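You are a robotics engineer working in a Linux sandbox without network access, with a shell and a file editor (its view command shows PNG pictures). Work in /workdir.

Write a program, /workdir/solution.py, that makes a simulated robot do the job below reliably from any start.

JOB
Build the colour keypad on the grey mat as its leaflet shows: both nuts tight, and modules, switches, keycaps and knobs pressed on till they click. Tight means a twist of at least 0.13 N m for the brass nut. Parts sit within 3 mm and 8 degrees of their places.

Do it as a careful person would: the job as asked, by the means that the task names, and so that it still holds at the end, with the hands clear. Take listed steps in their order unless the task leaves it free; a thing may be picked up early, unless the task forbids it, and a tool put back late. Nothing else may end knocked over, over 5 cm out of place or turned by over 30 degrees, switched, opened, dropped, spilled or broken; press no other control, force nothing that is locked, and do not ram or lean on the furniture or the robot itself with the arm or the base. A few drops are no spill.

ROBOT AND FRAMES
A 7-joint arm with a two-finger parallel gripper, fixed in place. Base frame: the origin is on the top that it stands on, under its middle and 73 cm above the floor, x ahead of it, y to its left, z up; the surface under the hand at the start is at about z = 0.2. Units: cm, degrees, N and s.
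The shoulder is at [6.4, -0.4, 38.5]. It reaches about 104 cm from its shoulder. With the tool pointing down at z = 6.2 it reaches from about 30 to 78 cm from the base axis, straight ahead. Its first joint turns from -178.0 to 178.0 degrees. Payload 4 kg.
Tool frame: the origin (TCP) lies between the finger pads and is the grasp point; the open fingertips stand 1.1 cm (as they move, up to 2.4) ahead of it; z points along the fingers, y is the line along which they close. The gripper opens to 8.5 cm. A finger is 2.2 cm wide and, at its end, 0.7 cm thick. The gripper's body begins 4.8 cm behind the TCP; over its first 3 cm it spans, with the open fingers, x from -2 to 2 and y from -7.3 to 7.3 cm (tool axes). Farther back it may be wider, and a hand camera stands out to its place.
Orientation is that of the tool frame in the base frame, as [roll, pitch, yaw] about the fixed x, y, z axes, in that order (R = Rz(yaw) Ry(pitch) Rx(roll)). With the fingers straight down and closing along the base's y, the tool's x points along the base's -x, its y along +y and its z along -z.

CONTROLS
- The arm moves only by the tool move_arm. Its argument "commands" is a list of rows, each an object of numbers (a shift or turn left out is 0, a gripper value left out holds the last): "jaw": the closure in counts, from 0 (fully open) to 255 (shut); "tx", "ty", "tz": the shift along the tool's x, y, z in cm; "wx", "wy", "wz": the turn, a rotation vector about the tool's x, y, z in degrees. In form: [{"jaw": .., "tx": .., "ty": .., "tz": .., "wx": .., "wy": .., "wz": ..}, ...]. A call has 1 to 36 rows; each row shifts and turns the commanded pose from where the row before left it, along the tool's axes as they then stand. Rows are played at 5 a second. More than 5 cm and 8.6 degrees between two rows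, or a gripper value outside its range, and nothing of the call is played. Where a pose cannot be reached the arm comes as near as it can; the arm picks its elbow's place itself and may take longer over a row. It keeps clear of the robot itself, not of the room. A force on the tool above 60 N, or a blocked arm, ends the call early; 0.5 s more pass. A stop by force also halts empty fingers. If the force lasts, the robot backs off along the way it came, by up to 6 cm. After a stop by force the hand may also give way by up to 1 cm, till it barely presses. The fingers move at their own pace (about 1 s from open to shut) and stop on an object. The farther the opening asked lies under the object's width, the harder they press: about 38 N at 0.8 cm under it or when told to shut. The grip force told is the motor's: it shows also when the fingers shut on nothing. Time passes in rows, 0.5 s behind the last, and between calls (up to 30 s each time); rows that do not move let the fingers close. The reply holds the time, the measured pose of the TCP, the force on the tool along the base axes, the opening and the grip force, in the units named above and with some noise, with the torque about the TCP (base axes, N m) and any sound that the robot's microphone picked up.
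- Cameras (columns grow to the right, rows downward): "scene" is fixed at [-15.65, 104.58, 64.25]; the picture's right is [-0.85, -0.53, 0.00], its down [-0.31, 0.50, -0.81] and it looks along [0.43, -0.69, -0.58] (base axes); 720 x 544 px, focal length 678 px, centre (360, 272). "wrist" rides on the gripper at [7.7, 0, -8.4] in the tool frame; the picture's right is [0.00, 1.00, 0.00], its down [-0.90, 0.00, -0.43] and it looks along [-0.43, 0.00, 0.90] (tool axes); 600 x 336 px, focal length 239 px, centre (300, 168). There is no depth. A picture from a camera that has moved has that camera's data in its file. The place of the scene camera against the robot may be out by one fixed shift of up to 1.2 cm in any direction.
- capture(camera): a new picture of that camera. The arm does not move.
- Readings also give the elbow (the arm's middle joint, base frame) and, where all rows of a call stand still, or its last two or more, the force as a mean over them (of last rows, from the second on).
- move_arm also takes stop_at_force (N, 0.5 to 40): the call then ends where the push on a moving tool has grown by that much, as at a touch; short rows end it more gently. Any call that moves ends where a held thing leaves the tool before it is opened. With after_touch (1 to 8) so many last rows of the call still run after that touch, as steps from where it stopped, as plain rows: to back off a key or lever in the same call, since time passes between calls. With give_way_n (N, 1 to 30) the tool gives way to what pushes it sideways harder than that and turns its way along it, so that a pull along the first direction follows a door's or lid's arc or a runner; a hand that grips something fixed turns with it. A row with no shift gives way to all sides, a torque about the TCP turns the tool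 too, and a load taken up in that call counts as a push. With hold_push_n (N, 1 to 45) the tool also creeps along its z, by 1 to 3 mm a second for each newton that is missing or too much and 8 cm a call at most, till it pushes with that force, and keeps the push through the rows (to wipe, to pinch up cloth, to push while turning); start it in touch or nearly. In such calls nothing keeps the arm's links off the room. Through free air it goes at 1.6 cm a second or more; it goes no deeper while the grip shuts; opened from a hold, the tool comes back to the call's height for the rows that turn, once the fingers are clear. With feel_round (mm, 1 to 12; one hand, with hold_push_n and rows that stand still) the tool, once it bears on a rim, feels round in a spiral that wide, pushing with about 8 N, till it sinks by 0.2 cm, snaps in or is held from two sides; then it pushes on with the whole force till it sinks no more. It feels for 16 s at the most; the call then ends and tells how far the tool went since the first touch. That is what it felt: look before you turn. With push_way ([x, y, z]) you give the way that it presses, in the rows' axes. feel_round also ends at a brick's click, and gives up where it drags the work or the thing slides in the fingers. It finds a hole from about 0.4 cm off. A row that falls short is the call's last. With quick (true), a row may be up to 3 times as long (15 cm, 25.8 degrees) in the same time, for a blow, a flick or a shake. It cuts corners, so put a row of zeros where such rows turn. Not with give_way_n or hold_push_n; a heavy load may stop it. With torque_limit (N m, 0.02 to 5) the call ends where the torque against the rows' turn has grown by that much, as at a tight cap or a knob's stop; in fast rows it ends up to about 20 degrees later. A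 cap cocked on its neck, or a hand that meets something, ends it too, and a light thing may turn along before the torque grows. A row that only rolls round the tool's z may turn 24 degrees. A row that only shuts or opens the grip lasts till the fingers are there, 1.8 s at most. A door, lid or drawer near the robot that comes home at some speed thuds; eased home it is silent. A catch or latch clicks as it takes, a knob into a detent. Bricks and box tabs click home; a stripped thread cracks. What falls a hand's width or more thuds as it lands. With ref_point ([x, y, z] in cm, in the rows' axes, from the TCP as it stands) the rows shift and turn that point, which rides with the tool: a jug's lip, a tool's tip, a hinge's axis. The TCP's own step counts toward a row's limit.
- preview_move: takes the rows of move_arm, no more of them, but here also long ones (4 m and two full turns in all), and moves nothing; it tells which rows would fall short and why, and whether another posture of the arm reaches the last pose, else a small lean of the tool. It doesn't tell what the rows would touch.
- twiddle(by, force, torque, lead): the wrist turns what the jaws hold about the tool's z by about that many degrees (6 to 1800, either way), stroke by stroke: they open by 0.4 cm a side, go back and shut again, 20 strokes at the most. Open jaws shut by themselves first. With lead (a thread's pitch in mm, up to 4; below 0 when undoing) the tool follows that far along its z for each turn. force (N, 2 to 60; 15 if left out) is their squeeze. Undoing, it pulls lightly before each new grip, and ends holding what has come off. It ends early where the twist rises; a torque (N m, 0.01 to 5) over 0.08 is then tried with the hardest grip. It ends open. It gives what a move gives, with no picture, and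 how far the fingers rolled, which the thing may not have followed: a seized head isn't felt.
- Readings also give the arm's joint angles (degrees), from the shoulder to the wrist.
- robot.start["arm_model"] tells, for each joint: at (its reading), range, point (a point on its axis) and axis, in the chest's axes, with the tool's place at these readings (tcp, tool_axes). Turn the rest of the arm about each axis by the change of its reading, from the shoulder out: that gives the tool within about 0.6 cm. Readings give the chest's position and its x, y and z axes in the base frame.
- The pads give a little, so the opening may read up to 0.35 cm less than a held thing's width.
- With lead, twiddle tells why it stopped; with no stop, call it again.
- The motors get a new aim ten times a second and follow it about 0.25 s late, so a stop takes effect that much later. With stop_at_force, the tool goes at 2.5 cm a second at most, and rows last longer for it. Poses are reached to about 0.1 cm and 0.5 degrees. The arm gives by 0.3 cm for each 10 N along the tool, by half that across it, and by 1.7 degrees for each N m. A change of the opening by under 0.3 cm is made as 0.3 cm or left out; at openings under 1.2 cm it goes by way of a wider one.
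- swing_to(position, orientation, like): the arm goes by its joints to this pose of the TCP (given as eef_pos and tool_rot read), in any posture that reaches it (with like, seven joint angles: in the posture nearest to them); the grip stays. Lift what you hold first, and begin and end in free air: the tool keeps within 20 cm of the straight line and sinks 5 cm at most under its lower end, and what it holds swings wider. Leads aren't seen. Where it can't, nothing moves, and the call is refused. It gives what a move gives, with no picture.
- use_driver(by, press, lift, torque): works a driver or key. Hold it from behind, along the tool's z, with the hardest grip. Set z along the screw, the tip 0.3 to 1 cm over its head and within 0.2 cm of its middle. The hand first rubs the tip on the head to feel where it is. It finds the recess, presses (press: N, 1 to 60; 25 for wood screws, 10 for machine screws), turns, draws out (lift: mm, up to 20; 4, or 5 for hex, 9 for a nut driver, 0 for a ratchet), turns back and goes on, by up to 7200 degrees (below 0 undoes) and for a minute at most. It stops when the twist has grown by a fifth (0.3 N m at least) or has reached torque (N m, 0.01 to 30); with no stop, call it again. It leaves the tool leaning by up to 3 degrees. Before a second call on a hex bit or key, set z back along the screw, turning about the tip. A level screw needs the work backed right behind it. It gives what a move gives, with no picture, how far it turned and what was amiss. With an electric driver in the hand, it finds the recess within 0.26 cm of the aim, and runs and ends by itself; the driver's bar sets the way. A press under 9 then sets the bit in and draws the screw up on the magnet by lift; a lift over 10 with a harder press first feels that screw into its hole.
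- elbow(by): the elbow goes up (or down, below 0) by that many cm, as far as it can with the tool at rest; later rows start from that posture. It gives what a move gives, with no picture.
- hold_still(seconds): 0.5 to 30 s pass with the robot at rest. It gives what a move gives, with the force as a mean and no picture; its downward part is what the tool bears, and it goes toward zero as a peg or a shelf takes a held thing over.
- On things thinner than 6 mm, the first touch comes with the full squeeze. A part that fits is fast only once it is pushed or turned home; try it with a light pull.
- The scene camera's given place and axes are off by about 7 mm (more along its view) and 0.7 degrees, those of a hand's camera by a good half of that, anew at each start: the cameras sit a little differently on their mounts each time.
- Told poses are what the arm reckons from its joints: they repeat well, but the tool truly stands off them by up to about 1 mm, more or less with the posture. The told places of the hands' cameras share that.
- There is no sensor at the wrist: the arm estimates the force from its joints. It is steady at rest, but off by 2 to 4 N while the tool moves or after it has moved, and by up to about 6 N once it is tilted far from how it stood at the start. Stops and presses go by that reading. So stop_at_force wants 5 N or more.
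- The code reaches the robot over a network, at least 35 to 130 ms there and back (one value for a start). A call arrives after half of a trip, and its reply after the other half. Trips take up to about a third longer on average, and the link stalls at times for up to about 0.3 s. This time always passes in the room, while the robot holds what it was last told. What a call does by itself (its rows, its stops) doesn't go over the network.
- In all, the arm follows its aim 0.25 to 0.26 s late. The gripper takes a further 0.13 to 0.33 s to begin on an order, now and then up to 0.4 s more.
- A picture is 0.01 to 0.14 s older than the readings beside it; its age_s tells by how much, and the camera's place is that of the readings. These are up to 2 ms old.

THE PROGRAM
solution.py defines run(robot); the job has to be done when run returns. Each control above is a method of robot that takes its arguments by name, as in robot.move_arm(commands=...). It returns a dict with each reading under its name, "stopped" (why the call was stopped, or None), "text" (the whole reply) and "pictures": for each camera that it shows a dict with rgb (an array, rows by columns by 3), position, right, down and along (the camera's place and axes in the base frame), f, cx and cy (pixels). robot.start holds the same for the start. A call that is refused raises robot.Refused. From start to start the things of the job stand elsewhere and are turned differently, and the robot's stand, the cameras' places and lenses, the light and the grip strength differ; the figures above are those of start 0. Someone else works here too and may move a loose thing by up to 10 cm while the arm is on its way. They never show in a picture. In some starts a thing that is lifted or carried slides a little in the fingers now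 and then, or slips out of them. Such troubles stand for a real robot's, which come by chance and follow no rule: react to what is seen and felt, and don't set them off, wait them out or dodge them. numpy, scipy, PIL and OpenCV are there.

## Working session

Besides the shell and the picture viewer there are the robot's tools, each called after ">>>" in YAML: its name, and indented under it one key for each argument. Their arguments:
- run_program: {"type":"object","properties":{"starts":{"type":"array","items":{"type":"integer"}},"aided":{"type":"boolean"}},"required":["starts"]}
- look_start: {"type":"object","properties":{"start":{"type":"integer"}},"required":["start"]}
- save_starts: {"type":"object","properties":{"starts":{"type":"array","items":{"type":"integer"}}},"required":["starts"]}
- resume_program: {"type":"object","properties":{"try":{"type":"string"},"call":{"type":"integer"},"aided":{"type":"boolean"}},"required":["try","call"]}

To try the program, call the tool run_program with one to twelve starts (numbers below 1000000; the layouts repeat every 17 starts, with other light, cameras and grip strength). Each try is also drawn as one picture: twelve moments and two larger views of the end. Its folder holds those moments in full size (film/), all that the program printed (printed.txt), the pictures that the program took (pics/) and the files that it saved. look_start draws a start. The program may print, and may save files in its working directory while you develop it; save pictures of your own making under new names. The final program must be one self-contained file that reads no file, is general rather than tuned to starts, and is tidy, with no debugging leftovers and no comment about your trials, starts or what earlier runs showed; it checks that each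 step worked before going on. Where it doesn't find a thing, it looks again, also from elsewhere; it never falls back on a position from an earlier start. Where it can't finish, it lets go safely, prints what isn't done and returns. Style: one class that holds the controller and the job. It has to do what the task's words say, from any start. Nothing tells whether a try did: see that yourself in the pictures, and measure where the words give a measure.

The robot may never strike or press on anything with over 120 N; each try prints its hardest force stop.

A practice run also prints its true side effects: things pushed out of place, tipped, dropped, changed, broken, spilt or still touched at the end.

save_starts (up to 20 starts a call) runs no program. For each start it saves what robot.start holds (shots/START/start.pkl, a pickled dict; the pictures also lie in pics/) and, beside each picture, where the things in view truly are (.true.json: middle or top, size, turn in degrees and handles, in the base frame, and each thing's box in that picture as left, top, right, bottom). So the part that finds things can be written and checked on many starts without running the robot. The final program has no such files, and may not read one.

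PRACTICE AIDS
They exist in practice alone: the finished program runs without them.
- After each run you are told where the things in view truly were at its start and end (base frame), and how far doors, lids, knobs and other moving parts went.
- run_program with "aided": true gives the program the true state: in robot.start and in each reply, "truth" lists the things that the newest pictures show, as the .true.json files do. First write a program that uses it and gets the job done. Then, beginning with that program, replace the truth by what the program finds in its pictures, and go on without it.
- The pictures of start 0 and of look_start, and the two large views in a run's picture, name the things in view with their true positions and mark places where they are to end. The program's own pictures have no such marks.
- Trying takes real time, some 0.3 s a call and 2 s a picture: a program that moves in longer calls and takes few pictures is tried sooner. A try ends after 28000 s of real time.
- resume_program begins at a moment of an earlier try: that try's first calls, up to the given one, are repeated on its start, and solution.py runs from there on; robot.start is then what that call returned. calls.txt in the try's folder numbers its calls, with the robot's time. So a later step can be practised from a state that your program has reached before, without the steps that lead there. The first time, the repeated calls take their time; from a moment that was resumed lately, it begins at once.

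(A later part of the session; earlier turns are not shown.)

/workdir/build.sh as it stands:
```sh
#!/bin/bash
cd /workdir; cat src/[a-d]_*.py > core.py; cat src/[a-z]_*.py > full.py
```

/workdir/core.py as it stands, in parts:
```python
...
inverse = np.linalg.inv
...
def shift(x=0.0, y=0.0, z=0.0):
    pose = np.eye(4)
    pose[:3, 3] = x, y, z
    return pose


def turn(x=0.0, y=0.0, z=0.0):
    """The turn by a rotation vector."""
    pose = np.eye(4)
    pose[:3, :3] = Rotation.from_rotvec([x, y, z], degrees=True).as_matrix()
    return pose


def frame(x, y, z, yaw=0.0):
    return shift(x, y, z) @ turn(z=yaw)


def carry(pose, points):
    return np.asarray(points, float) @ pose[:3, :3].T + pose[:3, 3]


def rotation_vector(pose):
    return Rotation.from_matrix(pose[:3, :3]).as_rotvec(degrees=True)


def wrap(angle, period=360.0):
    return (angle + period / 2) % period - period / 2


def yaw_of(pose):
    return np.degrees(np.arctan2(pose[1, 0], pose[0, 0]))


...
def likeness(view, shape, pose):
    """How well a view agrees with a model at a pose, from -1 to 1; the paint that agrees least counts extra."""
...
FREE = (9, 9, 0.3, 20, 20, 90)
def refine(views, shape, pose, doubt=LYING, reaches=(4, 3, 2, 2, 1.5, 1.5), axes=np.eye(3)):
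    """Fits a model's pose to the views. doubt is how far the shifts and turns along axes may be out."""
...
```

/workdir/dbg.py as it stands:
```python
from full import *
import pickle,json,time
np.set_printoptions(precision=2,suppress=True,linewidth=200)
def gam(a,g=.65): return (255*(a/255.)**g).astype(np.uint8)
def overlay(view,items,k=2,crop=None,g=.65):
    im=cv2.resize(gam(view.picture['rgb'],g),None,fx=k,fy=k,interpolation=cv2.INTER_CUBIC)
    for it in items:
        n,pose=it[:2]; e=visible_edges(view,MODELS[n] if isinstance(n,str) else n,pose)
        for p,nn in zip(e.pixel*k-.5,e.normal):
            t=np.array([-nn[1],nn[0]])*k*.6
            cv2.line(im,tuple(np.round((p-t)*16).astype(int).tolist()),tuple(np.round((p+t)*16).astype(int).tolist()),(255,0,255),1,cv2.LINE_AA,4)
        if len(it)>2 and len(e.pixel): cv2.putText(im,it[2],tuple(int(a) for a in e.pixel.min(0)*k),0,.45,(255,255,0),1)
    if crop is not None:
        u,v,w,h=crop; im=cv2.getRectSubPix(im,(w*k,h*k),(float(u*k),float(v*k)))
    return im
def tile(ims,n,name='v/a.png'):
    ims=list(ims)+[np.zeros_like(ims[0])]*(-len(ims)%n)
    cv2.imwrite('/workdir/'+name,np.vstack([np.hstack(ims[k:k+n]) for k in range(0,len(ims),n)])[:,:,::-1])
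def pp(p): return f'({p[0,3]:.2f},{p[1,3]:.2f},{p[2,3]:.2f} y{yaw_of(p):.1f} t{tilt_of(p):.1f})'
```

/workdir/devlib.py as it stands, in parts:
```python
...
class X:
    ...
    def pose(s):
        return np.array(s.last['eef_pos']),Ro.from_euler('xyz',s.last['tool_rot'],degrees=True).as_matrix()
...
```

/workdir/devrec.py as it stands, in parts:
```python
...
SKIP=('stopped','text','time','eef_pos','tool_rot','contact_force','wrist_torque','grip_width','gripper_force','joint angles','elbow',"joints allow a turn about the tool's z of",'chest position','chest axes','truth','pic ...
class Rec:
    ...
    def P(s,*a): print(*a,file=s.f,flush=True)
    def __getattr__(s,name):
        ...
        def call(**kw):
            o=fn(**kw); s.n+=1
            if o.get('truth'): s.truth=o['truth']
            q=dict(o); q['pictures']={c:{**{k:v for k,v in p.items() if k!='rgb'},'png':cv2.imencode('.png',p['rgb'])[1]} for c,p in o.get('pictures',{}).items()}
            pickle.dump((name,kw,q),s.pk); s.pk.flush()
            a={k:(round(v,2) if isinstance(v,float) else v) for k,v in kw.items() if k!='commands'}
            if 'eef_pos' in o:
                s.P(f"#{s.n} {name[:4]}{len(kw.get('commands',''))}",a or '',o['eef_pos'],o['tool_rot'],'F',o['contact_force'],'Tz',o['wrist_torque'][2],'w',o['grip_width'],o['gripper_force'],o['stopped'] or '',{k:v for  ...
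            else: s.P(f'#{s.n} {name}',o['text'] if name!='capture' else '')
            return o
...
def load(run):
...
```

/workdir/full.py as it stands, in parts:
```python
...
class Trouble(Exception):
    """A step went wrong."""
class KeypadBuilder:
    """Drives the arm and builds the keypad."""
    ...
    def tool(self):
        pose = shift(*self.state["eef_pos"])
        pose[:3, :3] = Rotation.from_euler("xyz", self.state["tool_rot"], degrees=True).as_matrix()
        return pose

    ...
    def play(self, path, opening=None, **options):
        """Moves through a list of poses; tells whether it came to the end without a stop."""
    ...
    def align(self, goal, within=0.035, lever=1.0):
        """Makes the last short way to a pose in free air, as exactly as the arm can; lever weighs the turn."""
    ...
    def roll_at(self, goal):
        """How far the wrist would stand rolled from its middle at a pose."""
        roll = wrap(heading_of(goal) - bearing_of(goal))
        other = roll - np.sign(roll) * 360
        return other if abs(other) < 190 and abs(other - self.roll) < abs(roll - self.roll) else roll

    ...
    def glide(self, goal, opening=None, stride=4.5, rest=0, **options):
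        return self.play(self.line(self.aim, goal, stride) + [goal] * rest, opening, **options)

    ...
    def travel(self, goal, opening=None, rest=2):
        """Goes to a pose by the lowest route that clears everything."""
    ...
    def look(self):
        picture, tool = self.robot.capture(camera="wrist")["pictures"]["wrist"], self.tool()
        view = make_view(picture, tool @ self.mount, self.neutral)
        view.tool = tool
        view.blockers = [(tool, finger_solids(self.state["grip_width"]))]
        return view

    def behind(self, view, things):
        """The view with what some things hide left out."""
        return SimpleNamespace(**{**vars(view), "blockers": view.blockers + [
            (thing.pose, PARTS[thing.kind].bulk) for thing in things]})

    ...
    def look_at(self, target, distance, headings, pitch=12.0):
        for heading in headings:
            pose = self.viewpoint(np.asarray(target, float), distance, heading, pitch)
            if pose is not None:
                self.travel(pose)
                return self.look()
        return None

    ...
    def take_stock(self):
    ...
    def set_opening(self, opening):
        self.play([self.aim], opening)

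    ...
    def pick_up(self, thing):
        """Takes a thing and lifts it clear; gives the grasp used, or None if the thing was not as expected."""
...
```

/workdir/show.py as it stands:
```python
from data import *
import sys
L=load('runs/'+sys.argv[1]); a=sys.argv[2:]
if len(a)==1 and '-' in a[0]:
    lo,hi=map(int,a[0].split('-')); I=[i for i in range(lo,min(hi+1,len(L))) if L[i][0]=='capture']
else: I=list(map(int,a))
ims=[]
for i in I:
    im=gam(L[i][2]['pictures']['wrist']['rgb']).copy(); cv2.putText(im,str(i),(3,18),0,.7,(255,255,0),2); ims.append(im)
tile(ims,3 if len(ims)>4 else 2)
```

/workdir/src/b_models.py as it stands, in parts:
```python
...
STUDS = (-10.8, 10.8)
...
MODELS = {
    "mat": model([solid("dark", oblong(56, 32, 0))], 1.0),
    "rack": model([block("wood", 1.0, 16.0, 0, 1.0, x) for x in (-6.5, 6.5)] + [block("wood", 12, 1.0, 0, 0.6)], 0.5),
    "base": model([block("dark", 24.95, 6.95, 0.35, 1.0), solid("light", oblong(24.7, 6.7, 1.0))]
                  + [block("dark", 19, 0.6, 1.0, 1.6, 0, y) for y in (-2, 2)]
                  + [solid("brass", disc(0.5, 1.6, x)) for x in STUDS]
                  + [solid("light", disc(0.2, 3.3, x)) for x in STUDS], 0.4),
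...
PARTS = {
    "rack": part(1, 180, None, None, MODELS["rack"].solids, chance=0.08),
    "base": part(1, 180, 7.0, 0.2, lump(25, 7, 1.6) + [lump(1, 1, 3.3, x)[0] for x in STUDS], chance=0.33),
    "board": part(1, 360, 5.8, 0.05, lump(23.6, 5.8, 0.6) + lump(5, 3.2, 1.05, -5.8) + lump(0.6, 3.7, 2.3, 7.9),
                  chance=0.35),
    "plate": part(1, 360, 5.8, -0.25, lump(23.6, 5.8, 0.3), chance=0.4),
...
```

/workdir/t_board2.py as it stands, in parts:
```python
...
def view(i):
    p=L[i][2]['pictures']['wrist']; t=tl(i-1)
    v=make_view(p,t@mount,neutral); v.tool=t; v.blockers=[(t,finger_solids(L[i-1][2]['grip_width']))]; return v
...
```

View /workdir/v/a.png

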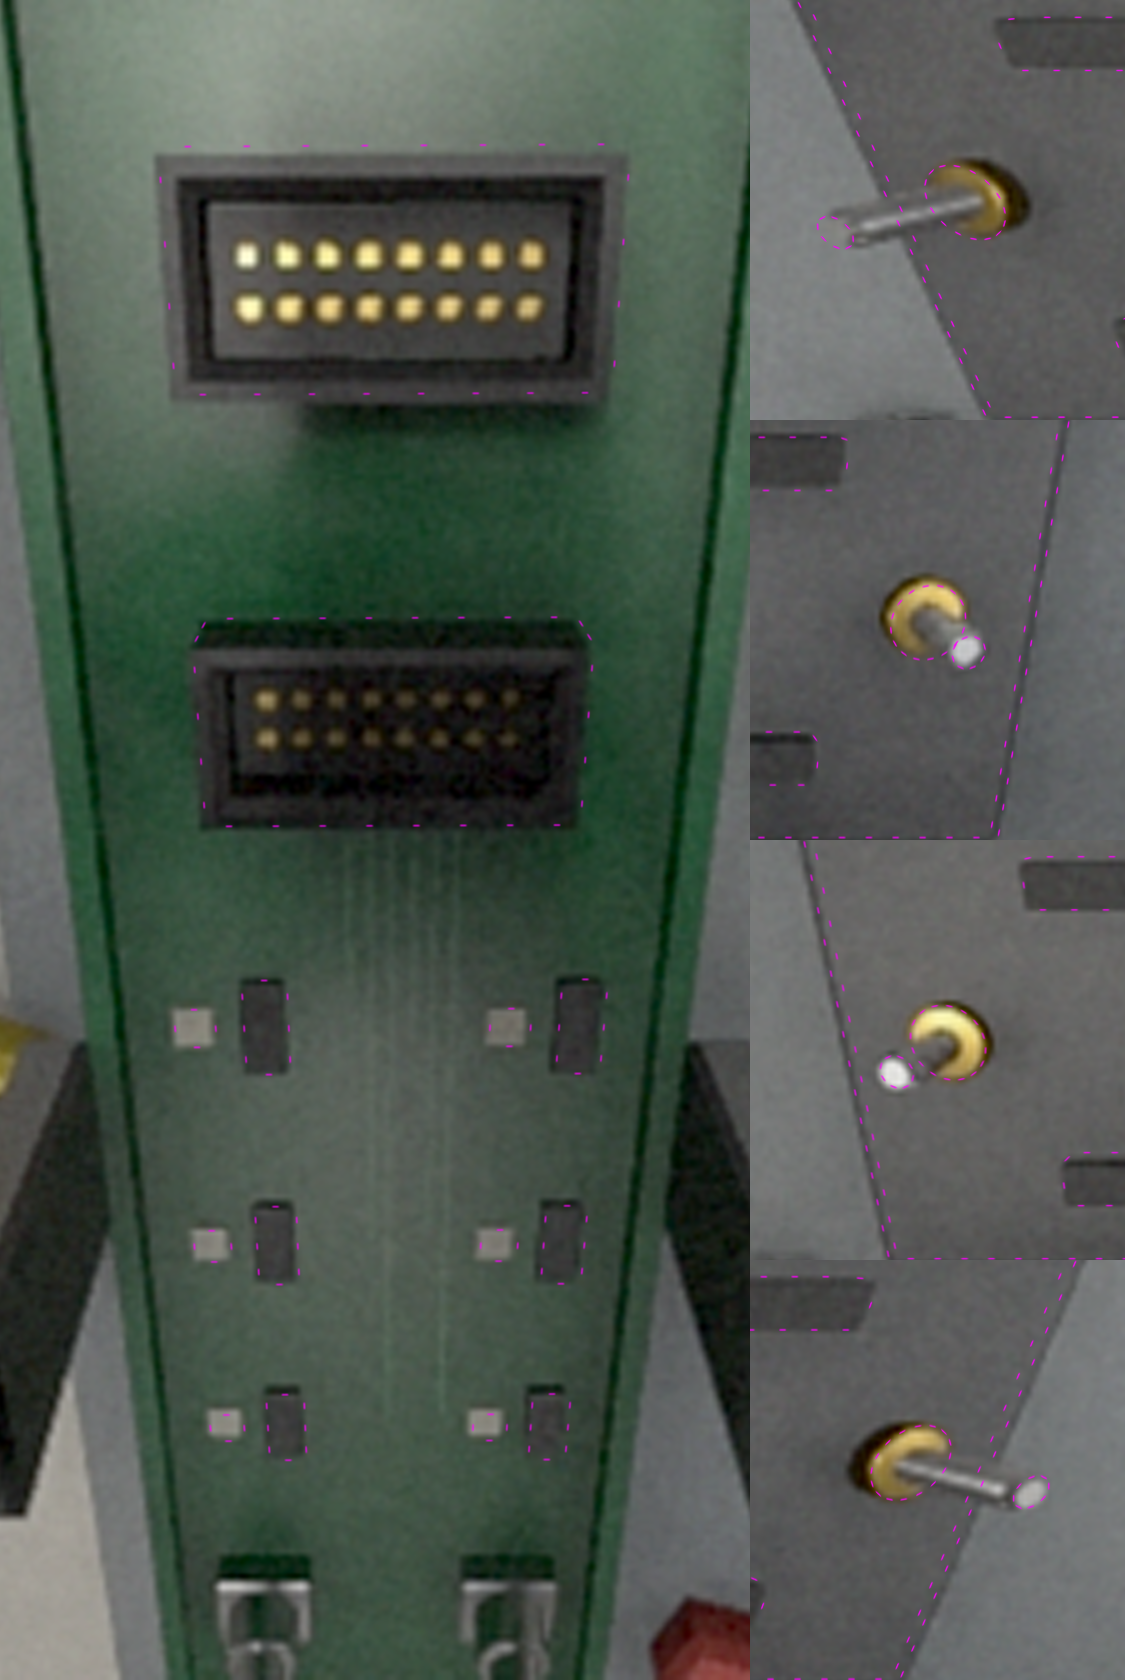

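```bash
cd /workdir; sed -i 's/solid("brass", disc(0.5, 1.6, x)) for x in STUDS\]/solid("brass", disc(0.55, 1.45, x)) for x in STUDS]/' src/b_models.py; ./build.sh
python3 - <<'E'
s=open('devrec.py').read()
s=s.replace("""o['stopped'] or '',""","""(o['stopped'] or '')[:150].replace('the force on the tool changed by as much as was asked; the commanded pose now lies on the row','TOUCH').replace("'s line, as far along as the tool got",''),""")
open('devrec.py','w').write(s)
E
cat > exp2.py <<'E'
import sys,os; sys.path.insert(0,'/workdir')
from dbg import *
from devrec import Rec
def inhand(b,r,view,doubt):
    h=b.held; p=view.tool@h.grip
    f=refine([view],MODELS[h.kind],p,doubt,axes=view.tool[:3,:3]); g=inverse(view.tool)@f.pose
    r.P('inhand',h.kind,round(f.support,2),round(likeness(view,MODELS[h.kind],f.pose),2),'d',g[:3,3]-h.grip[:3,3],rotation_vector(g@inverse(h.grip)))
    return g
def err(b,goal):
    t=b.tool(); return np.r_[t[:3,3]-goal[:3,3],rotation_vector(t@inverse(goal))]
def save(b,r,tag,n0=0):
    pickle.dump({k:v for k,v in vars(b).items() if k not in('robot','state')},open(f'st_{n0+r.n}.pkl','wb')); r.P('SAVED',tag,n0+r.n)
def best(b,k): return max((t for t in b.things if t.kind==k),key=lambda t:getattr(t,'merit',0))
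def stack(b,r):
    b.take_stock(); r.P([(t.kind,pp(t.pose)) for t in b.things])
    base=best(b,'base'); hd=yaw_of(base.pose)
    V=[b.look_at(carry(base.pose,(x,0,1)),17,[hd-90,hd+90],0) for x in (-5,5)]
    f=max((refine(V,MODELS['base'],base.pose@shift(x)) for x in (-.8,-.4,0,.4,.8)),key=lambda f:f.support); base.pose=refine(V,MODELS['base'],f.pose).pose; r.P('base',f.support,pp(base.pose))
    K=base.pose if abs(wrap(hd-yaw_of(best(b,'board').pose)))<90 else base.pose@turn(z=180)
    for kind,z,rel in (('board',1.6,.1),('plate',2.2,.3)):
        t=best(b,kind); plan=b.pick_up(t); r.P('picked',kind,plan and (plan.along,plan.lean,plan.room))
        goal=K@shift(z=z)@inverse(t.grip); V=[]
        for y in (-8,8):
            b.travel(shift(z=5)@goal@shift(0,y)); v=b.look(); g=inhand(b,r,v,(.5,.1,.2,1,3,1))
            V.append(b.behind(v,[SimpleNamespace(kind=kind,pose=v.tool@g)]))
            m,h=('base',0) if kind=='board' else ('board',1.6)
            f=refine(V[-1:],MODELS[m],K@shift(z=h)); r.P('under',round(f.support,2),pp(inverse(K)@f.pose))
        f=refine(V,MODELS[m],K@shift(z=h)); r.P('under both',round(f.support,2),pp(inverse(K)@f.pose))
        t.grip=g; goal=f.pose@shift(z=z-h)@inverse(t.grip); top=(3.3 if kind=='board' else 3.9)-z+.3
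        b.travel(shift(z=top)@goal); b.align(shift(z=top)@goal,.05,10); r.P('err',err(b,goal)); b.b_goal=goal; b.K=K; save(b,r,'over '+kind)
        ok=b.glide(shift(z=rel)@goal,stride=.15,rest=2,stop_at_force=6); r.P('ok',ok,'err',err(b,goal)); b.look()
        if not ok:
            b.play([b.aim]*5,hold_push_n=8,feel_round=2); r.P(b.state['text'][-400:],err(b,goal))
            if err(b,goal)[2]>.5: raise Trouble('not on')
        b.set_opening(7.2); b.held=None; b.glide(shift(z=5)@b.aim,rest=2); v=b.look()
        f=refine([v],MODELS[kind],K@shift(z=z),FREE); r.P('placed',f.support,pp(inverse(K)@f.pose))
    b.K=refine([v],MODELS['plate'],K@shift(z=2.2)).pose@shift(z=-2.2)
    b.things=[t for t in b.things if t.kind!='base']+[SimpleNamespace(kind='keypad',pose=b.K)]
    save(b,r,'stacked')
def over(b,r,kind,x,y,z,top,spins=(90,-90),doubt=(.3,.02,.1,.5,3,.5)):
    t=best(b,kind); plan=b.pick_up(t); r.P('picked',kind,plan and (plan.lean,plan.room))
    if plan is None: raise Trouble('no pick')
    opts=[(frame(x,y,z,a)) for a in range(0,360,PARTS[kind].period)]
    opts=[s for s in opts if abs((s@inverse(t.grip))[1,1])>.98]
    seat=min(opts,key=lambda s:abs(b.roll_at(b.K@s@inverse(t.grip))))
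    b.travel(shift(z=3)@b.K@seat@inverse(t.grip)); v=b.look(); inhand(b,r,v,doubt)
    f=refine([b.behind(v,[SimpleNamespace(kind=kind,pose=v.tool@t.grip)])],MODELS['plate'],b.K@shift(z=2.2)); r.P('keypad',f.support,pp(inverse(b.K)@f.pose))
    goal=f.pose@shift(z=-2.2)@seat@inverse(t.grip); b.b_goal=goal
    b.glide(shift(z=top+.3)@goal); b.align(shift(z=top+.3)@goal); r.P('err',err(b,goal)); save(b,r,'over '+kind,getattr(b,'n0',0))
    return goal
def run(robot):
    r=Rec(robot); b=KeypadBuilder(r)
    try:
        stack(b,r)
        goal=over(b,r,'nut',STUDS[0],0,2.5,.8)
        ok=b.glide(goal,stride=.06,rest=2,stop_at_force=5); r.P('ok',ok,'err',err(b,goal)); b.look()
        for i in range(4):
            b.play([b.aim@turn(z=8*k) for k in range(1,6)],hold_push_n=5); r.P('err',err(b,goal))
        b.look()
        for i in range(2):
            o=b.call('twiddle',by=360,force=15,torque=.17,lead=2.0); r.P(o['text'][-200:]); r.P('err',err(b,goal)); b.look()
    except Trouble as e: print('trouble',e)
E
cp exp2.py solution.py
```

```text
(no output)
```

>>> run_program:
  starts: [4]
  aided: true

```text
start 4: the program ran to its end; ended at 107 s after 57 calls; force stops 0; side effects: none; picture: runs/011_start4/film.png
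truly, at the start (base frame, cm): keypad base middle [45.3, 15.5, 1.9], turned -135.0 degrees; keypad board middle [53.9, 7.6, 2.4], turned -136.0 degrees; switch plate middle [59.7, 1.1, 1.4], turned -135.0 degrees; brass nut middle [62.4, 24.5, 0.9], turned 162.0 degrees; brass nut middle [45.1, 24.5, 0.8], turned 53.0 degrees; radio module middle [62.6, 32.5, 0.9], turned -10.0 degrees; screen module middle [74.8, 18.3, 0.9], turned -40.0 degrees; key switch middle [67.7, 19.5, 1.1], turned 75.0 degrees; key switch middle [59.5, 28.3, 1.1], turned 151.0 degrees; key switch middle [69.7, 24.1, 1.1], turned 129.0 degrees; key switch middle [52.8, 29.3, 1.1], turned 143.0 degrees; key switch middle [72.9, 12.4, 1.1], turned -34.0 degrees; key switch middle [65.5, 16.4, 1.1], turned 115.0 degrees; red keycap middle [36.6, -2.6, 0.8], turned -67.0 degrees; green keycap middle [33.7, 0.3, 0.8], turned -166.0 degrees; blue keycap middle [38.1, -10.4, 0.8], turned -105.0 degrees
truly, at the end (base frame, cm): keypad base middle [45.3, 15.5, 1.9], turned -135.0 degrees; keypad board middle [45.3, 15.6, 3.0], turned -135.0 degrees; switch plate middle [47.5, 13.4, 2.6], turned -136.0 degrees; brass nut middle [62.4, 24.5, 0.9], turned 162.0 degrees; brass nut middle [45.1, 24.5, 0.8], turned 53.0 degrees; radio module middle [62.6, 32.5, 0.9], turned -10.0 degrees; screen module middle [74.8, 18.3, 0.9], turned -40.0 degrees; key switch middle [67.7, 19.5, 1.1], turned 75.0 degrees; key switch middle [59.5, 28.3, 1.1], turned 151.0 degrees; key switch middle [69.7, 24.1, 1.1], turned 129.0 degrees; key switch middle [52.8, 29.3, 1.1], turned 143.0 degrees; key switch middle [72.9, 12.4, 1.1], turned -34.0 degrees; key switch middle [65.5, 16.4, 1.1], turned 115.0 degrees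; green keycap middle [33.7, 0.3, 0.8], turned -166.0 degrees; yellow keycap middle [37.7, 16.9, 0.7], turned -61.0 degrees; white keycap middle [28.3, -1.4, 0.8], turned -132.0 degrees
trouble the arm was stopped on its way: stopped in row 8: the held thing left the tool; the commanded pose is now the measured one
```

```bash
cd /workdir; sed -n '34,$p' runs/011_start4/log.txt | cut -c1-260; python3 show.py 011_start4 34-60
```

```text
base 0.7375616045091603 (45.28,15.44,0.20 y44.9 t0.0)
#33 move14  [53.84, 7.53, 7.95] [179.8, 0.0, 44.4] F [0.5, -0.6, 0.2] Tz -0.13 w 7.24 0.0   j [0, 51, -14, 99, 21, 33, 18] t77.1 r59
#34 capture 
#35 move1  [53.87, 7.56, 5.47] [179.8, 0.0, 44.5] F [1.4, 0.2, 1.9] Tz -0.07 w 7.24 0.2   j [0, 54, -13, 98, 22, 30, 17] t78.4 r60
#36 move6 {'stop_at_force': 9.0} [53.8, 7.52, 3.31] [179.8, 0.0, 44.4] F [1.1, 0.9, -0.5] Tz -0.21 w 7.24 0.1   j [1, 56, -12, 98, 22, 28, 16] t80.2 r61
#37 move1  [53.81, 7.52, 3.34] [179.8, 0.0, 44.4] F [0.8, 0.7, -0.2] Tz -0.19 w 5.81 29.7   j [1, 56, -12, 98, 22, 28, 16] t81.5 r62
#38 move4  [53.8, 7.55, 7.99] [179.8, 0.0, 44.4] F [3.1, 0.5, -1.5] Tz -0.07 w 5.81 30.0   j [0, 51, -14, 99, 21, 33, 18] t82.9 r63
picked board (np.float64(0.0), 0, np.float64(0.8285166030561264))
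#39 move8  [39.5, 21.04, 9.03] [180.0, 0.1, 45.3] F [1.5, -1.0, -0.2] Tz -0.09 w 5.81 29.8   j [25, 43, -10, 116, 18, 22, -4] t85.1 r64
#40 capture 
inhand board 0.73 0.68 d [-0.05 -0.01  0.08] [0.11 0.1  0.16]
under 0.44 (0.04,0.10,-0.00 y-0.2 t0.0)
#41 move7  [50.87, 9.73, 9.02] [180.0, 0.0, 45.3] F [1.3, 0.3, 1.0] Tz -0.07 w 5.81 30.2   j [3, 48, -14, 104, 21, 31, 15] t87.3 r66
#42 capture 
inhand board 0.74 0.65 d [-0.04 -0.01  0.07] [-0.03  0.27  0.21]
under 0.42 (0.03,-0.01,-0.00 y0.3 t0.0)
under both 0.44 (0.05,0.04,0.00 y0.1 t0.0)
#43 move5  [45.23, 15.36, 6.08] [180.0, 0.1, 45.3] F [1.2, -0.7, 0.7] Tz -0.08 w 5.81 30.1   j [14, 49, -10, 111, 21, 21, 5] t89.1 r67
#44 swin0 {'position': [45.27782082071029, 15.377604175692605, 6.015242328948231], 'like': [14.4, 48.9, -9.8, 111.4, 20.7, 21.4, 5.0], 'orientation': [-179.97299512785182, 0.2660340378138317, 45.22903576088675]} [45.22, 15.37, 5.97] [180.0, 0.1, 45.3] F [1.1, 
#45 swin0 {'position': [45.27782082071029, 15.377604175692605, 6.015242328948231], 'like': [14.5, 49.0, -9.8, 111.4, 20.7, 21.3, 4.9], 'orientation': [-179.97299512785182, 0.2660340378138317, 45.22903576088675]} [45.25, 15.39, 6.02] [180.0, 0.1, 45.3] F [0.3, 
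err [-0.03  0.01  2.    0.1  -0.14  0.07]
SAVED over board 45
#46 move15 {'stop_at_force': 6} [45.26, 15.36, 4.06] [180.0, 0.1, 45.3] F [1.1, -1.1, -1.2] Tz -0.12 w 5.81 29.9   j [15, 52, -8, 111, 21, 19, 4] t94.4 r70
ok True err [-0.02 -0.02  0.04  0.1  -0.14  0.07]
#47 capture 
#48 move1  [45.26, 15.36, 4.07] [180.0, 0.1, 45.3] F [1.1, -1.2, -0.7] Tz -0.13 w 7.21 0.1   j [15, 52, -8, 111, 21, 19, 4] t95.7 r72
#49 move4  [45.27, 15.35, 9.05] [180.0, 0.0, 45.3] F [3.0, -0.9, 0.1] Tz -0.04 w 7.21 0.0   j [13, 45, -12, 111, 20, 26, 6] t97.1 r72
#50 capture 
placed 0.603743663956562 (0.02,0.05,1.51 y0.3 t0.8)
#51 move8  [59.61, 1.03, 7.82] [-179.8, 0.1, 44.9] F [1.5, 0.5, 1.2] Tz 0.05 w 7.21 0.0   j [-8, 56, -16, 87, 21, 41, 28] t99.6 r73
#52 capture 
#53 move1  [59.67, 1.04, 5.12] [-179.9, 0.1, 44.9] F [0.8, -0.5, 0.8] Tz -0.08 w 7.21 0.1   j [-8, 58, -15, 87, 21, 38, 28] t100.8 r75
#54 move6 {'stop_at_force': 9.0} [59.61, 1.01, 2.91] [-179.8, 0.1, 44.9] F [2.2, 0.9, -0.4] Tz -0.1 w 7.21 0.1   j [-7, 61, -14, 86, 22, 36, 27] t102.6 r75
#55 move1  [59.62, 1.0, 2.94] [-179.8, 0.1, 44.9] F [1.9, 0.7, 0.3] Tz -0.16 w 5.81 29.9   j [-8, 61, -14, 86, 22, 36, 27] t104.0 r76
#56 move4  [59.59, 1.03, 7.83] [-179.8, 0.1, 44.9] F [1.4, 1.5, -1.0] Tz -0.14 w 5.81 30.3   j [-8, 56, -16, 87, 20, 41, 28] t105.4 r77
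picked plate (np.float64(0.0), 0, np.float64(0.528632299243663))
#57 move11  [43.95, 16.62, 8.93] [179.7, 0.1, 44.8] F [1.1, -1.1, -1.2] Tz -0.14 w 3.92 0.0 stopped in row 8: the held thing left the tool; the commanded pose is now the measured one {'stopped in row 8': 'the held thing left the tool; the commanded pose is now
```

View /workdir/v/a.png

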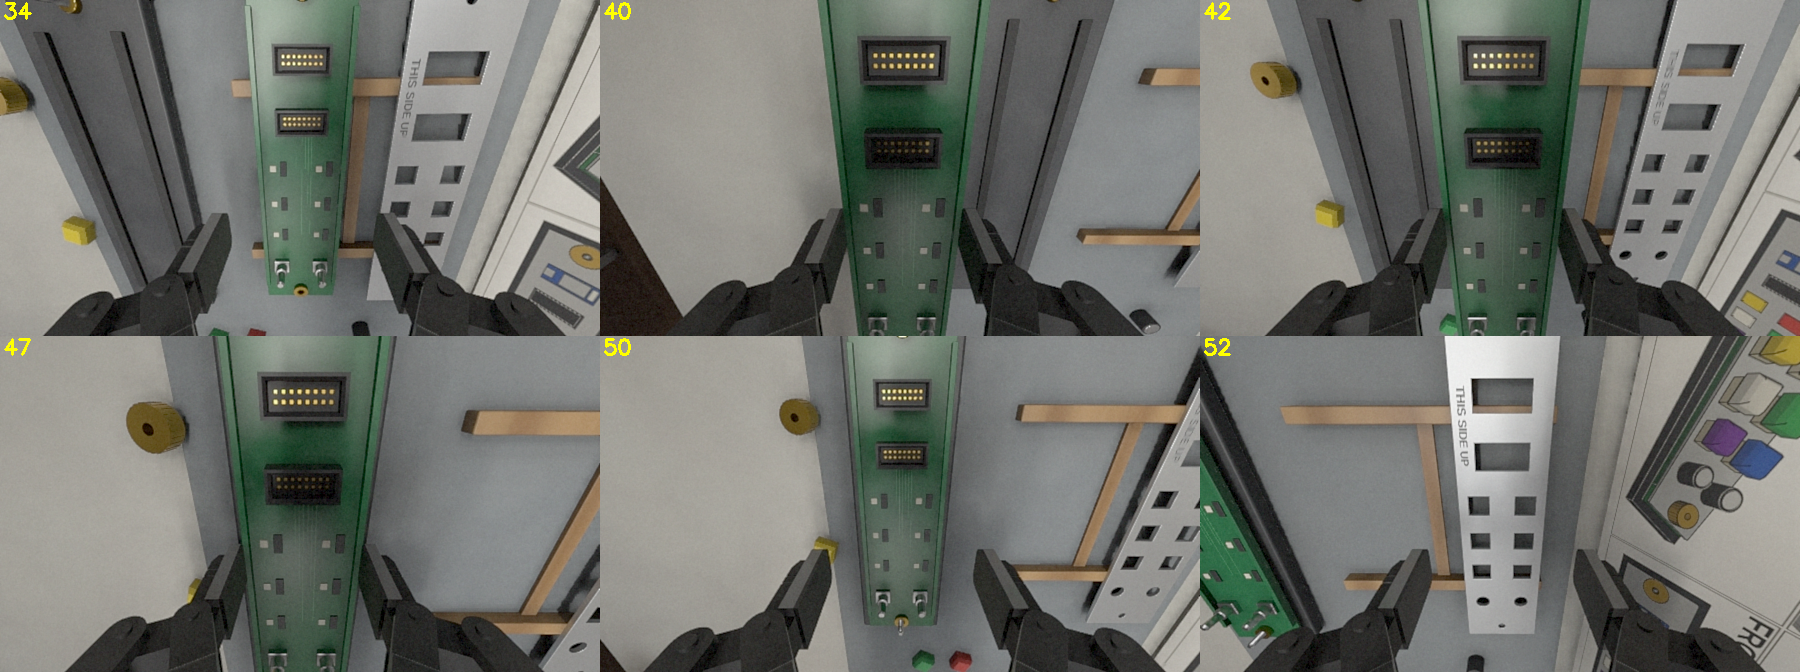

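View /workdir/runs/011_start4/film.png

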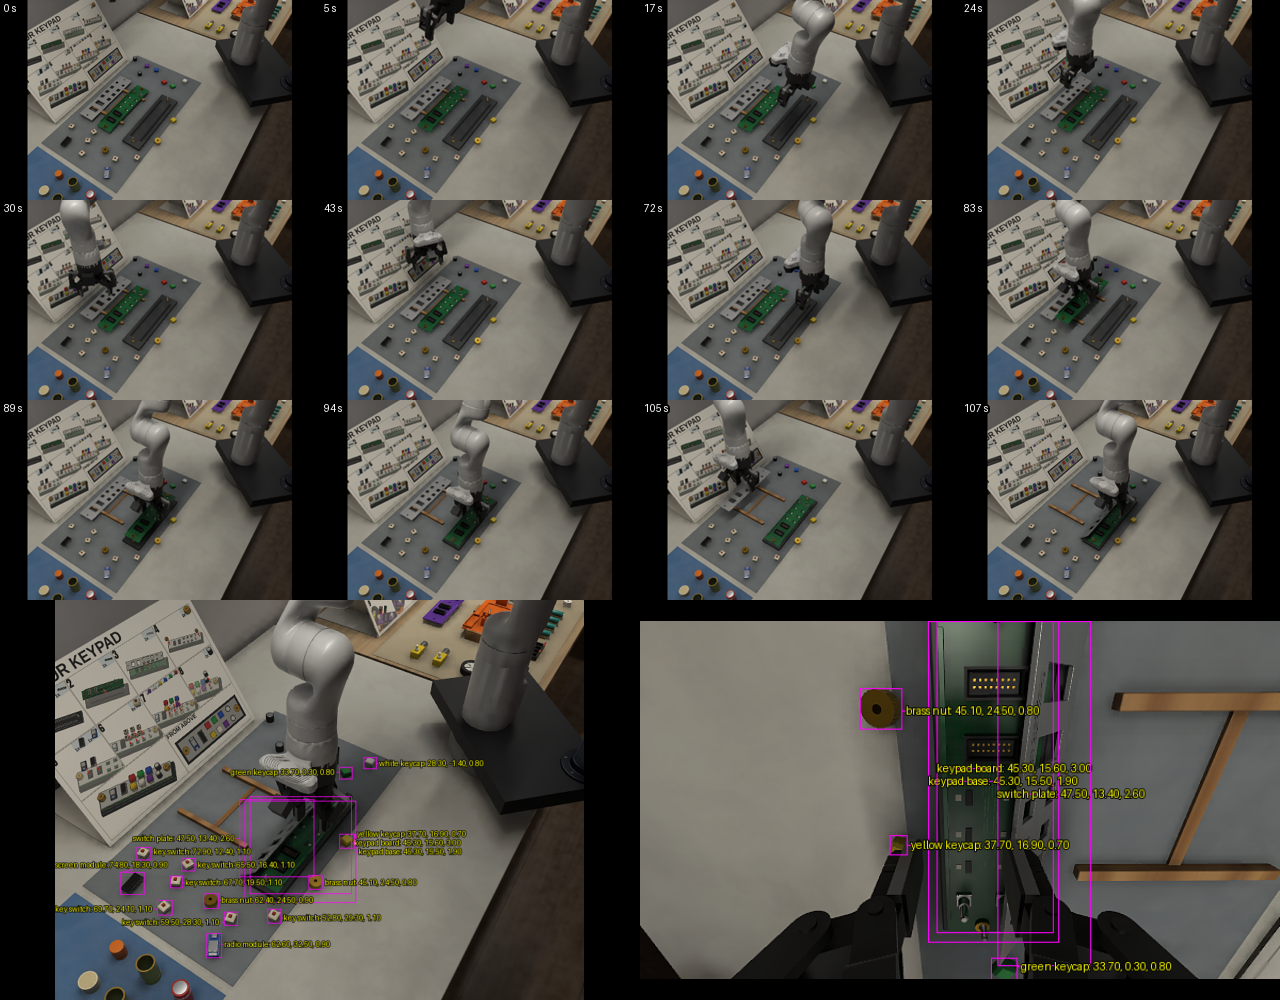

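```bash
cd /workdir; python3 -c "
from devrec import load
L=load('runs/011_start4')
print(L[-1][2]['text']); print([ (t['name'],t['centre'],t['tilt'],t['foot_top_z']) for t in L[-1][2]['truth'][:3]])
for r in L[-1][1]['commands']: print({k:round(v,2) for k,v in r.items()})
"
```

```text
time: 107.4
eef_pos: [43.95, 16.62, 8.93]
tool_rot: [179.7, 0.1, 44.8]
contact_force: [1.1, -1.1, -1.2]
wrist_torque: [0.06, 0.14, -0.14]
grip_width: 3.92
gripper_force: 0.0
joint angles: [16.5, 44.6, -10.4, 112.9, 18.7, 24.1, 3.7]
elbow: [34.4, 7.8, 68.51]
joints allow a turn about the tool's z of: [260.0, -220.0]
chest position: [-0.01, 0.01, 38.48]
chest axes: [[1.0, -0.0001, 0.0], [0.0001, 1.0, 0.0], [0.0, 0.0, 1.0]]
stopped in row 8: the held thing left the tool; the commanded pose is now the measured one
[('keypad base', [45.3, 15.5, 1.9], 0, [0.2, 3.5]), ('keypad board', [45.3, 15.6, 3.0], 0, [1.8, 4.1]), ('switch plate', [47.5, 13.4, 2.6], 50, [0.2, 4.9])]
{'tx': 0.0, 'ty': 0.0, 'tz': -0.38, 'wx': -0.0, 'wy': 0.0, 'wz': 0.0}
{'tx': -0.0, 'ty': -3.54, 'tz': -0.11, 'wx': 0.0, 'wy': -0.01, 'wz': 0.0}
{'tx': -0.0, 'ty': -3.54, 'tz': -0.11, 'wx': 0.0, 'wy': -0.01, 'wz': 0.0}
{'tx': -0.0, 'ty': -3.54, 'tz': -0.11, 'wx': 0.0, 'wy': -0.01, 'wz': 0.0}
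{'tx': -0.0, 'ty': -3.54, 'tz': -0.11, 'wx': 0.0, 'wy': -0.01, 'wz': 0.0}
{'tx': -0.0, 'ty': -3.54, 'tz': -0.11, 'wx': 0.0, 'wy': -0.01, 'wz': 0.0}
{'tx': -0.0, 'ty': -3.54, 'tz': -0.11, 'wx': 0.0, 'wy': -0.01, 'wz': 0.0}
{'tx': -0.0, 'ty': -3.54, 'tz': -0.11, 'wx': 0.0, 'wy': -0.01, 'wz': 0.0}
{'tx': -0.0, 'ty': -3.54, 'tz': -0.11, 'wx': 0.0, 'wy': -0.01, 'wz': 0.0}
{'tx': 0.0, 'ty': -0.0, 'tz': 0.0, 'wx': 0.0, 'wy': 0.0, 'wz': 0.0}
{'tx': 0.0, 'ty': -0.0, 'tz': 0.0, 'wx': -0.0, 'wy': 0.0, 'wz': -0.0}
```

```bash
cd /workdir
python3 - <<'E'
s=open('devrec.py').read()
s=s.replace("a={k:(round(v,2) if isinstance(v,float) else v) for k,v in kw.items() if k!='commands'}","a={k:(round(v,2) if isinstance(v,float) else v) for k,v in kw.items() if k not in('commands','position','like','orientation')}")
s=s.replace("if k not in SKIP and k!='mean force'}","if k not in SKIP and k!='mean force' and not k.startswith('stopped')}")
open('devrec.py','w').write(s)
E
cat > exp3.py <<'E'
import sys,os; sys.path.insert(0,'/workdir')
from exp2 import *
def resume(robot,run,n):
    r=Rec(robot); b=KeypadBuilder.__new__(KeypadBuilder); b.robot=r; b.state=r.start
    vars(b).update(pickle.load(open(f'/workdir/runs/{run}/st_{n}.pkl','rb'))); r.n=n
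    return r,b
def run(robot):
    r,b=resume(robot,'011_start4',45); K=b.K
    try:
        b.glide(shift(z=.1)@b.b_goal,stride=.15,rest=2,stop_at_force=6)
        b.set_opening(7.2); b.held=None; b.glide(shift(z=5)@b.aim,rest=2); v=b.look()
        B=refine([v],MODELS['board'],K@shift(z=1.6)).pose
        kind,z,rel='plate',2.2,.3
        t=best(b,kind); plan=b.pick_up(t)
        goal=B@shift(z=.6)@inverse(t.grip)
        b.travel(shift(z=3)@goal); v=b.look(); t.grip=inhand(b,r,v,(.5,.1,.2,1,3,1))
        goal=B@shift(z=.6)@inverse(t.grip); top=3.9-z+.3
        b.glide(shift(z=top)@goal); b.align(shift(z=top)@goal,.05,10); r.P('err',err(b,goal)); b.b_goal=goal; save(b,r,'over '+kind)
        ok=b.glide(shift(z=rel)@goal,stride=.15,rest=2,stop_at_force=6); r.P('ok',ok,'err',err(b,goal)); b.look()
        if not ok:
            b.play([b.aim]*5,hold_push_n=8,feel_round=2); r.P(b.state['text'][-400:],err(b,goal))
            if err(b,goal)[2]>.5: raise Trouble('not on')
        b.set_opening(7.2); b.held=None; b.glide(shift(z=5)@b.aim,rest=2); v=b.look()
        f=refine([v],MODELS[kind],K@shift(z=z),FREE); r.P('placed',f.support,pp(inverse(K)@f.pose))
        b.K=refine([v],MODELS['plate'],K@shift(z=2.2)).pose@shift(z=-2.2)
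        b.things=[t for t in b.things if t.kind!='base']+[SimpleNamespace(kind='keypad',pose=b.K)]
        save(b,r,'stacked')
        goal=over(b,r,'nut',STUDS[0],0,2.5,.8)
        ok=b.glide(goal,stride=.06,rest=2,stop_at_force=5); r.P('ok',ok,'err',err(b,goal)); b.look()
        for i in range(4):
            b.play([b.aim@turn(z=8*k) for k in range(1,6)],hold_push_n=5); r.P('err',err(b,goal))
        b.look()
        for i in range(2):
            o=b.call('twiddle',by=360,force=15,torque=.17,lead=2.0); r.P(o['text'][-200:]); r.P('err',err(b,goal)); b.look()
    except Trouble as e: print('trouble',e)
E
cp exp3.py solution.py
```

```text
(no output)
```

>>> resume_program:
  try: "011_start4"
  call: 45
  aided: true

```text
start 4: the program ran to its end; ended at 107 s after 11 calls; force stops 0; side effects: none; picture: runs/012_start4/film.png
truly, at the start (base frame, cm): keypad base middle [45.3, 15.5, 1.9], turned -135.0 degrees; keypad board middle [53.9, 7.6, 2.4], turned -136.0 degrees; switch plate middle [59.7, 1.1, 1.4], turned -135.0 degrees; brass nut middle [62.4, 24.5, 0.9], turned 162.0 degrees; brass nut middle [45.1, 24.5, 0.8], turned 53.0 degrees; radio module middle [62.6, 32.5, 0.9], turned -10.0 degrees; screen module middle [74.8, 18.3, 0.9], turned -40.0 degrees; key switch middle [67.7, 19.5, 1.1], turned 75.0 degrees; key switch middle [59.5, 28.3, 1.1], turned 151.0 degrees; key switch middle [69.7, 24.1, 1.1], turned 129.0 degrees; key switch middle [52.8, 29.3, 1.1], turned 143.0 degrees; key switch middle [72.9, 12.4, 1.1], turned -34.0 degrees; key switch middle [65.5, 16.4, 1.1], turned 115.0 degrees; red keycap middle [36.6, -2.6, 0.8], turned -67.0 degrees; green keycap middle [33.7, 0.3, 0.8], turned -166.0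 degrees; blue keycap middle [38.1, -10.4, 0.8], turned -105.0 degrees
truly, at the end (base frame, cm): keypad base middle [45.3, 15.5, 1.9], turned -135.0 degrees; keypad board middle [45.4, 15.5, 3.0], turned -135.0 degrees; switch plate middle [48.0, 12.7, 2.1], turned -140.0 degrees; brass nut middle [62.4, 24.5, 0.9], turned 162.0 degrees; brass nut middle [45.1, 24.5, 0.8], turned 53.0 degrees; radio module middle [62.6, 32.5, 0.9], turned -10.0 degrees; screen module middle [74.8, 18.3, 0.9], turned -40.0 degrees; key switch middle [67.7, 19.5, 1.1], turned 75.0 degrees; key switch middle [59.5, 28.3, 1.1], turned 151.0 degrees; key switch middle [69.7, 24.1, 1.1], turned 129.0 degrees; key switch middle [52.8, 29.3, 1.1], turned 143.0 degrees; key switch middle [72.9, 12.4, 1.1], turned -34.0 degrees; key switch middle [65.5, 16.4, 1.1], turned 115.0 degrees; red keycap middle [36.6, -2.6, 0.8], turned -67.0 degrees; green keycap middle [33.7, 0.3, 0.8], turned -166.0 degrees; yellow keycap middle [37.7, 16.9, 0.7], turned -61.0 degrees
trouble the arm was stopped on its way: stopped in row 8: the held thing left the tool; the commanded pose is now the measured one
```

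```bash
cd /workdir; tail -n 7 runs/012_start4/log.txt | cut -c1-200; sed -i "s/kind,z,rel='plate',2.2,.3/kind,z,rel='plate',2.2,.55; PARTS['plate'].grip=-.6/" exp3.py; cp exp3.py solution.py
```

```text
#50 move8  [59.66, 1.04, 7.86] [-179.9, 0.0, 44.9] F [1.3, 0.0, 1.5] Tz 0.06 w 7.21 0.0   j [-8, 56, -16, 87, 21, 41, 28] t99.5 r5
#51 capture 
#52 move1  [59.73, 1.05, 5.13] [-179.9, 0.0, 44.9] F [0.9, 0.3, 1.4] Tz 0.01 w 7.21 0.0   j [-8, 58, -15, 87, 21, 38, 28] t100.6 r6
#53 move6 {'stop_at_force': 9.0} [59.61, 1.03, 2.84] [-179.9, 0.0, 44.9] F [2.1, 1.3, 0.3] Tz -0.09 w 7.21 0.1   j [-7, 61, -14, 86, 22, 36, 27] t102.4 r7
#54 move1  [59.61, 1.03, 2.85] [-179.9, 0.0, 44.9] F [2.5, 1.0, 0.4] Tz -0.15 w 5.81 30.0   j [-8, 61, -14, 86, 22, 36, 27] t103.8 r7
#55 move4  [59.6, 1.09, 7.79] [-179.9, 0.0, 44.9] F [1.6, 1.4, -0.2] Tz -0.12 w 5.81 29.8   j [-8, 56, -16, 87, 20, 41, 28] t105.3 r8
#56 move10  [45.2, 15.38, 7.32] [179.9, 0.1, 45.3] F [0.1, -1.3, 0.0] Tz -0.06 w 4.3 0.1 stopped in row 8: the held thing left the tool; the commanded pose is now the measured one  j [14, 47, -10, 112
```

>>> resume_program:
  try: "011_start4"
  call: 45
  aided: true

```text
start 4: the program ran to its end; ended at 205 s after 44 calls; force stops 0; side effects: none; picture: runs/013_start4/film.png
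truly, at the start (base frame, cm): keypad base middle [45.3, 15.5, 1.9], turned -135.0 degrees; keypad board middle [53.9, 7.6, 2.4], turned -136.0 degrees; switch plate middle [59.7, 1.1, 1.4], turned -135.0 degrees; brass nut middle [62.4, 24.5, 0.9], turned 162.0 degrees; brass nut middle [45.1, 24.5, 0.8], turned 53.0 degrees; radio module middle [62.6, 32.5, 0.9], turned -10.0 degrees; screen module middle [74.8, 18.3, 0.9], turned -40.0 degrees; key switch middle [67.7, 19.5, 1.1], turned 75.0 degrees; key switch middle [59.5, 28.3, 1.1], turned 151.0 degrees; key switch middle [69.7, 24.1, 1.1], turned 129.0 degrees; key switch middle [52.8, 29.3, 1.1], turned 143.0 degrees; key switch middle [72.9, 12.4, 1.1], turned -34.0 degrees; key switch middle [65.5, 16.4, 1.1], turned 115.0 degrees; red keycap middle [36.6, -2.6, 0.8], turned -67.0 degrees; green keycap middle [33.7, 0.3, 0.8], turned -166.0 degrees; blue keycap middle [38.1, -10.4, 0.8], turned -105.0 degrees
truly, at the end (base frame, cm): keypad base middle [45.3, 15.5, 1.9], turned -135.0 degrees; keypad board middle [45.4, 15.5, 3.0], turned -135.0 degrees; switch plate middle [45.4, 15.5, 2.6], turned -135.0 degrees; brass nut middle [53.0, 23.1, 3.7], turned 19.0 degrees; brass nut middle [45.1, 24.5, 0.8], turned 53.0 degrees; radio module middle [62.6, 32.5, 0.9], turned -10.0 degrees; screen module middle [74.8, 18.3, 0.9], turned -40.0 degrees; key switch middle [67.7, 19.5, 1.1], turned 75.0 degrees; key switch middle [59.5, 28.3, 1.1], turned 151.0 degrees; key switch middle [69.7, 24.1, 1.1], turned 129.0 degrees; key switch middle [52.8, 29.3, 1.1], turned 143.0 degrees; key switch middle [72.9, 12.4, 1.1], turned -34.0 degrees; key switch middle [65.5, 16.4, 1.1], turned 115.0 degrees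; red keycap middle [36.6, -2.6, 0.8], turned -67.0 degrees; green keycap middle [33.7, 0.3, 0.8], turned -166.0 degrees; blue keycap middle [38.1, -10.4, 0.8], turned -105.0 degrees
```

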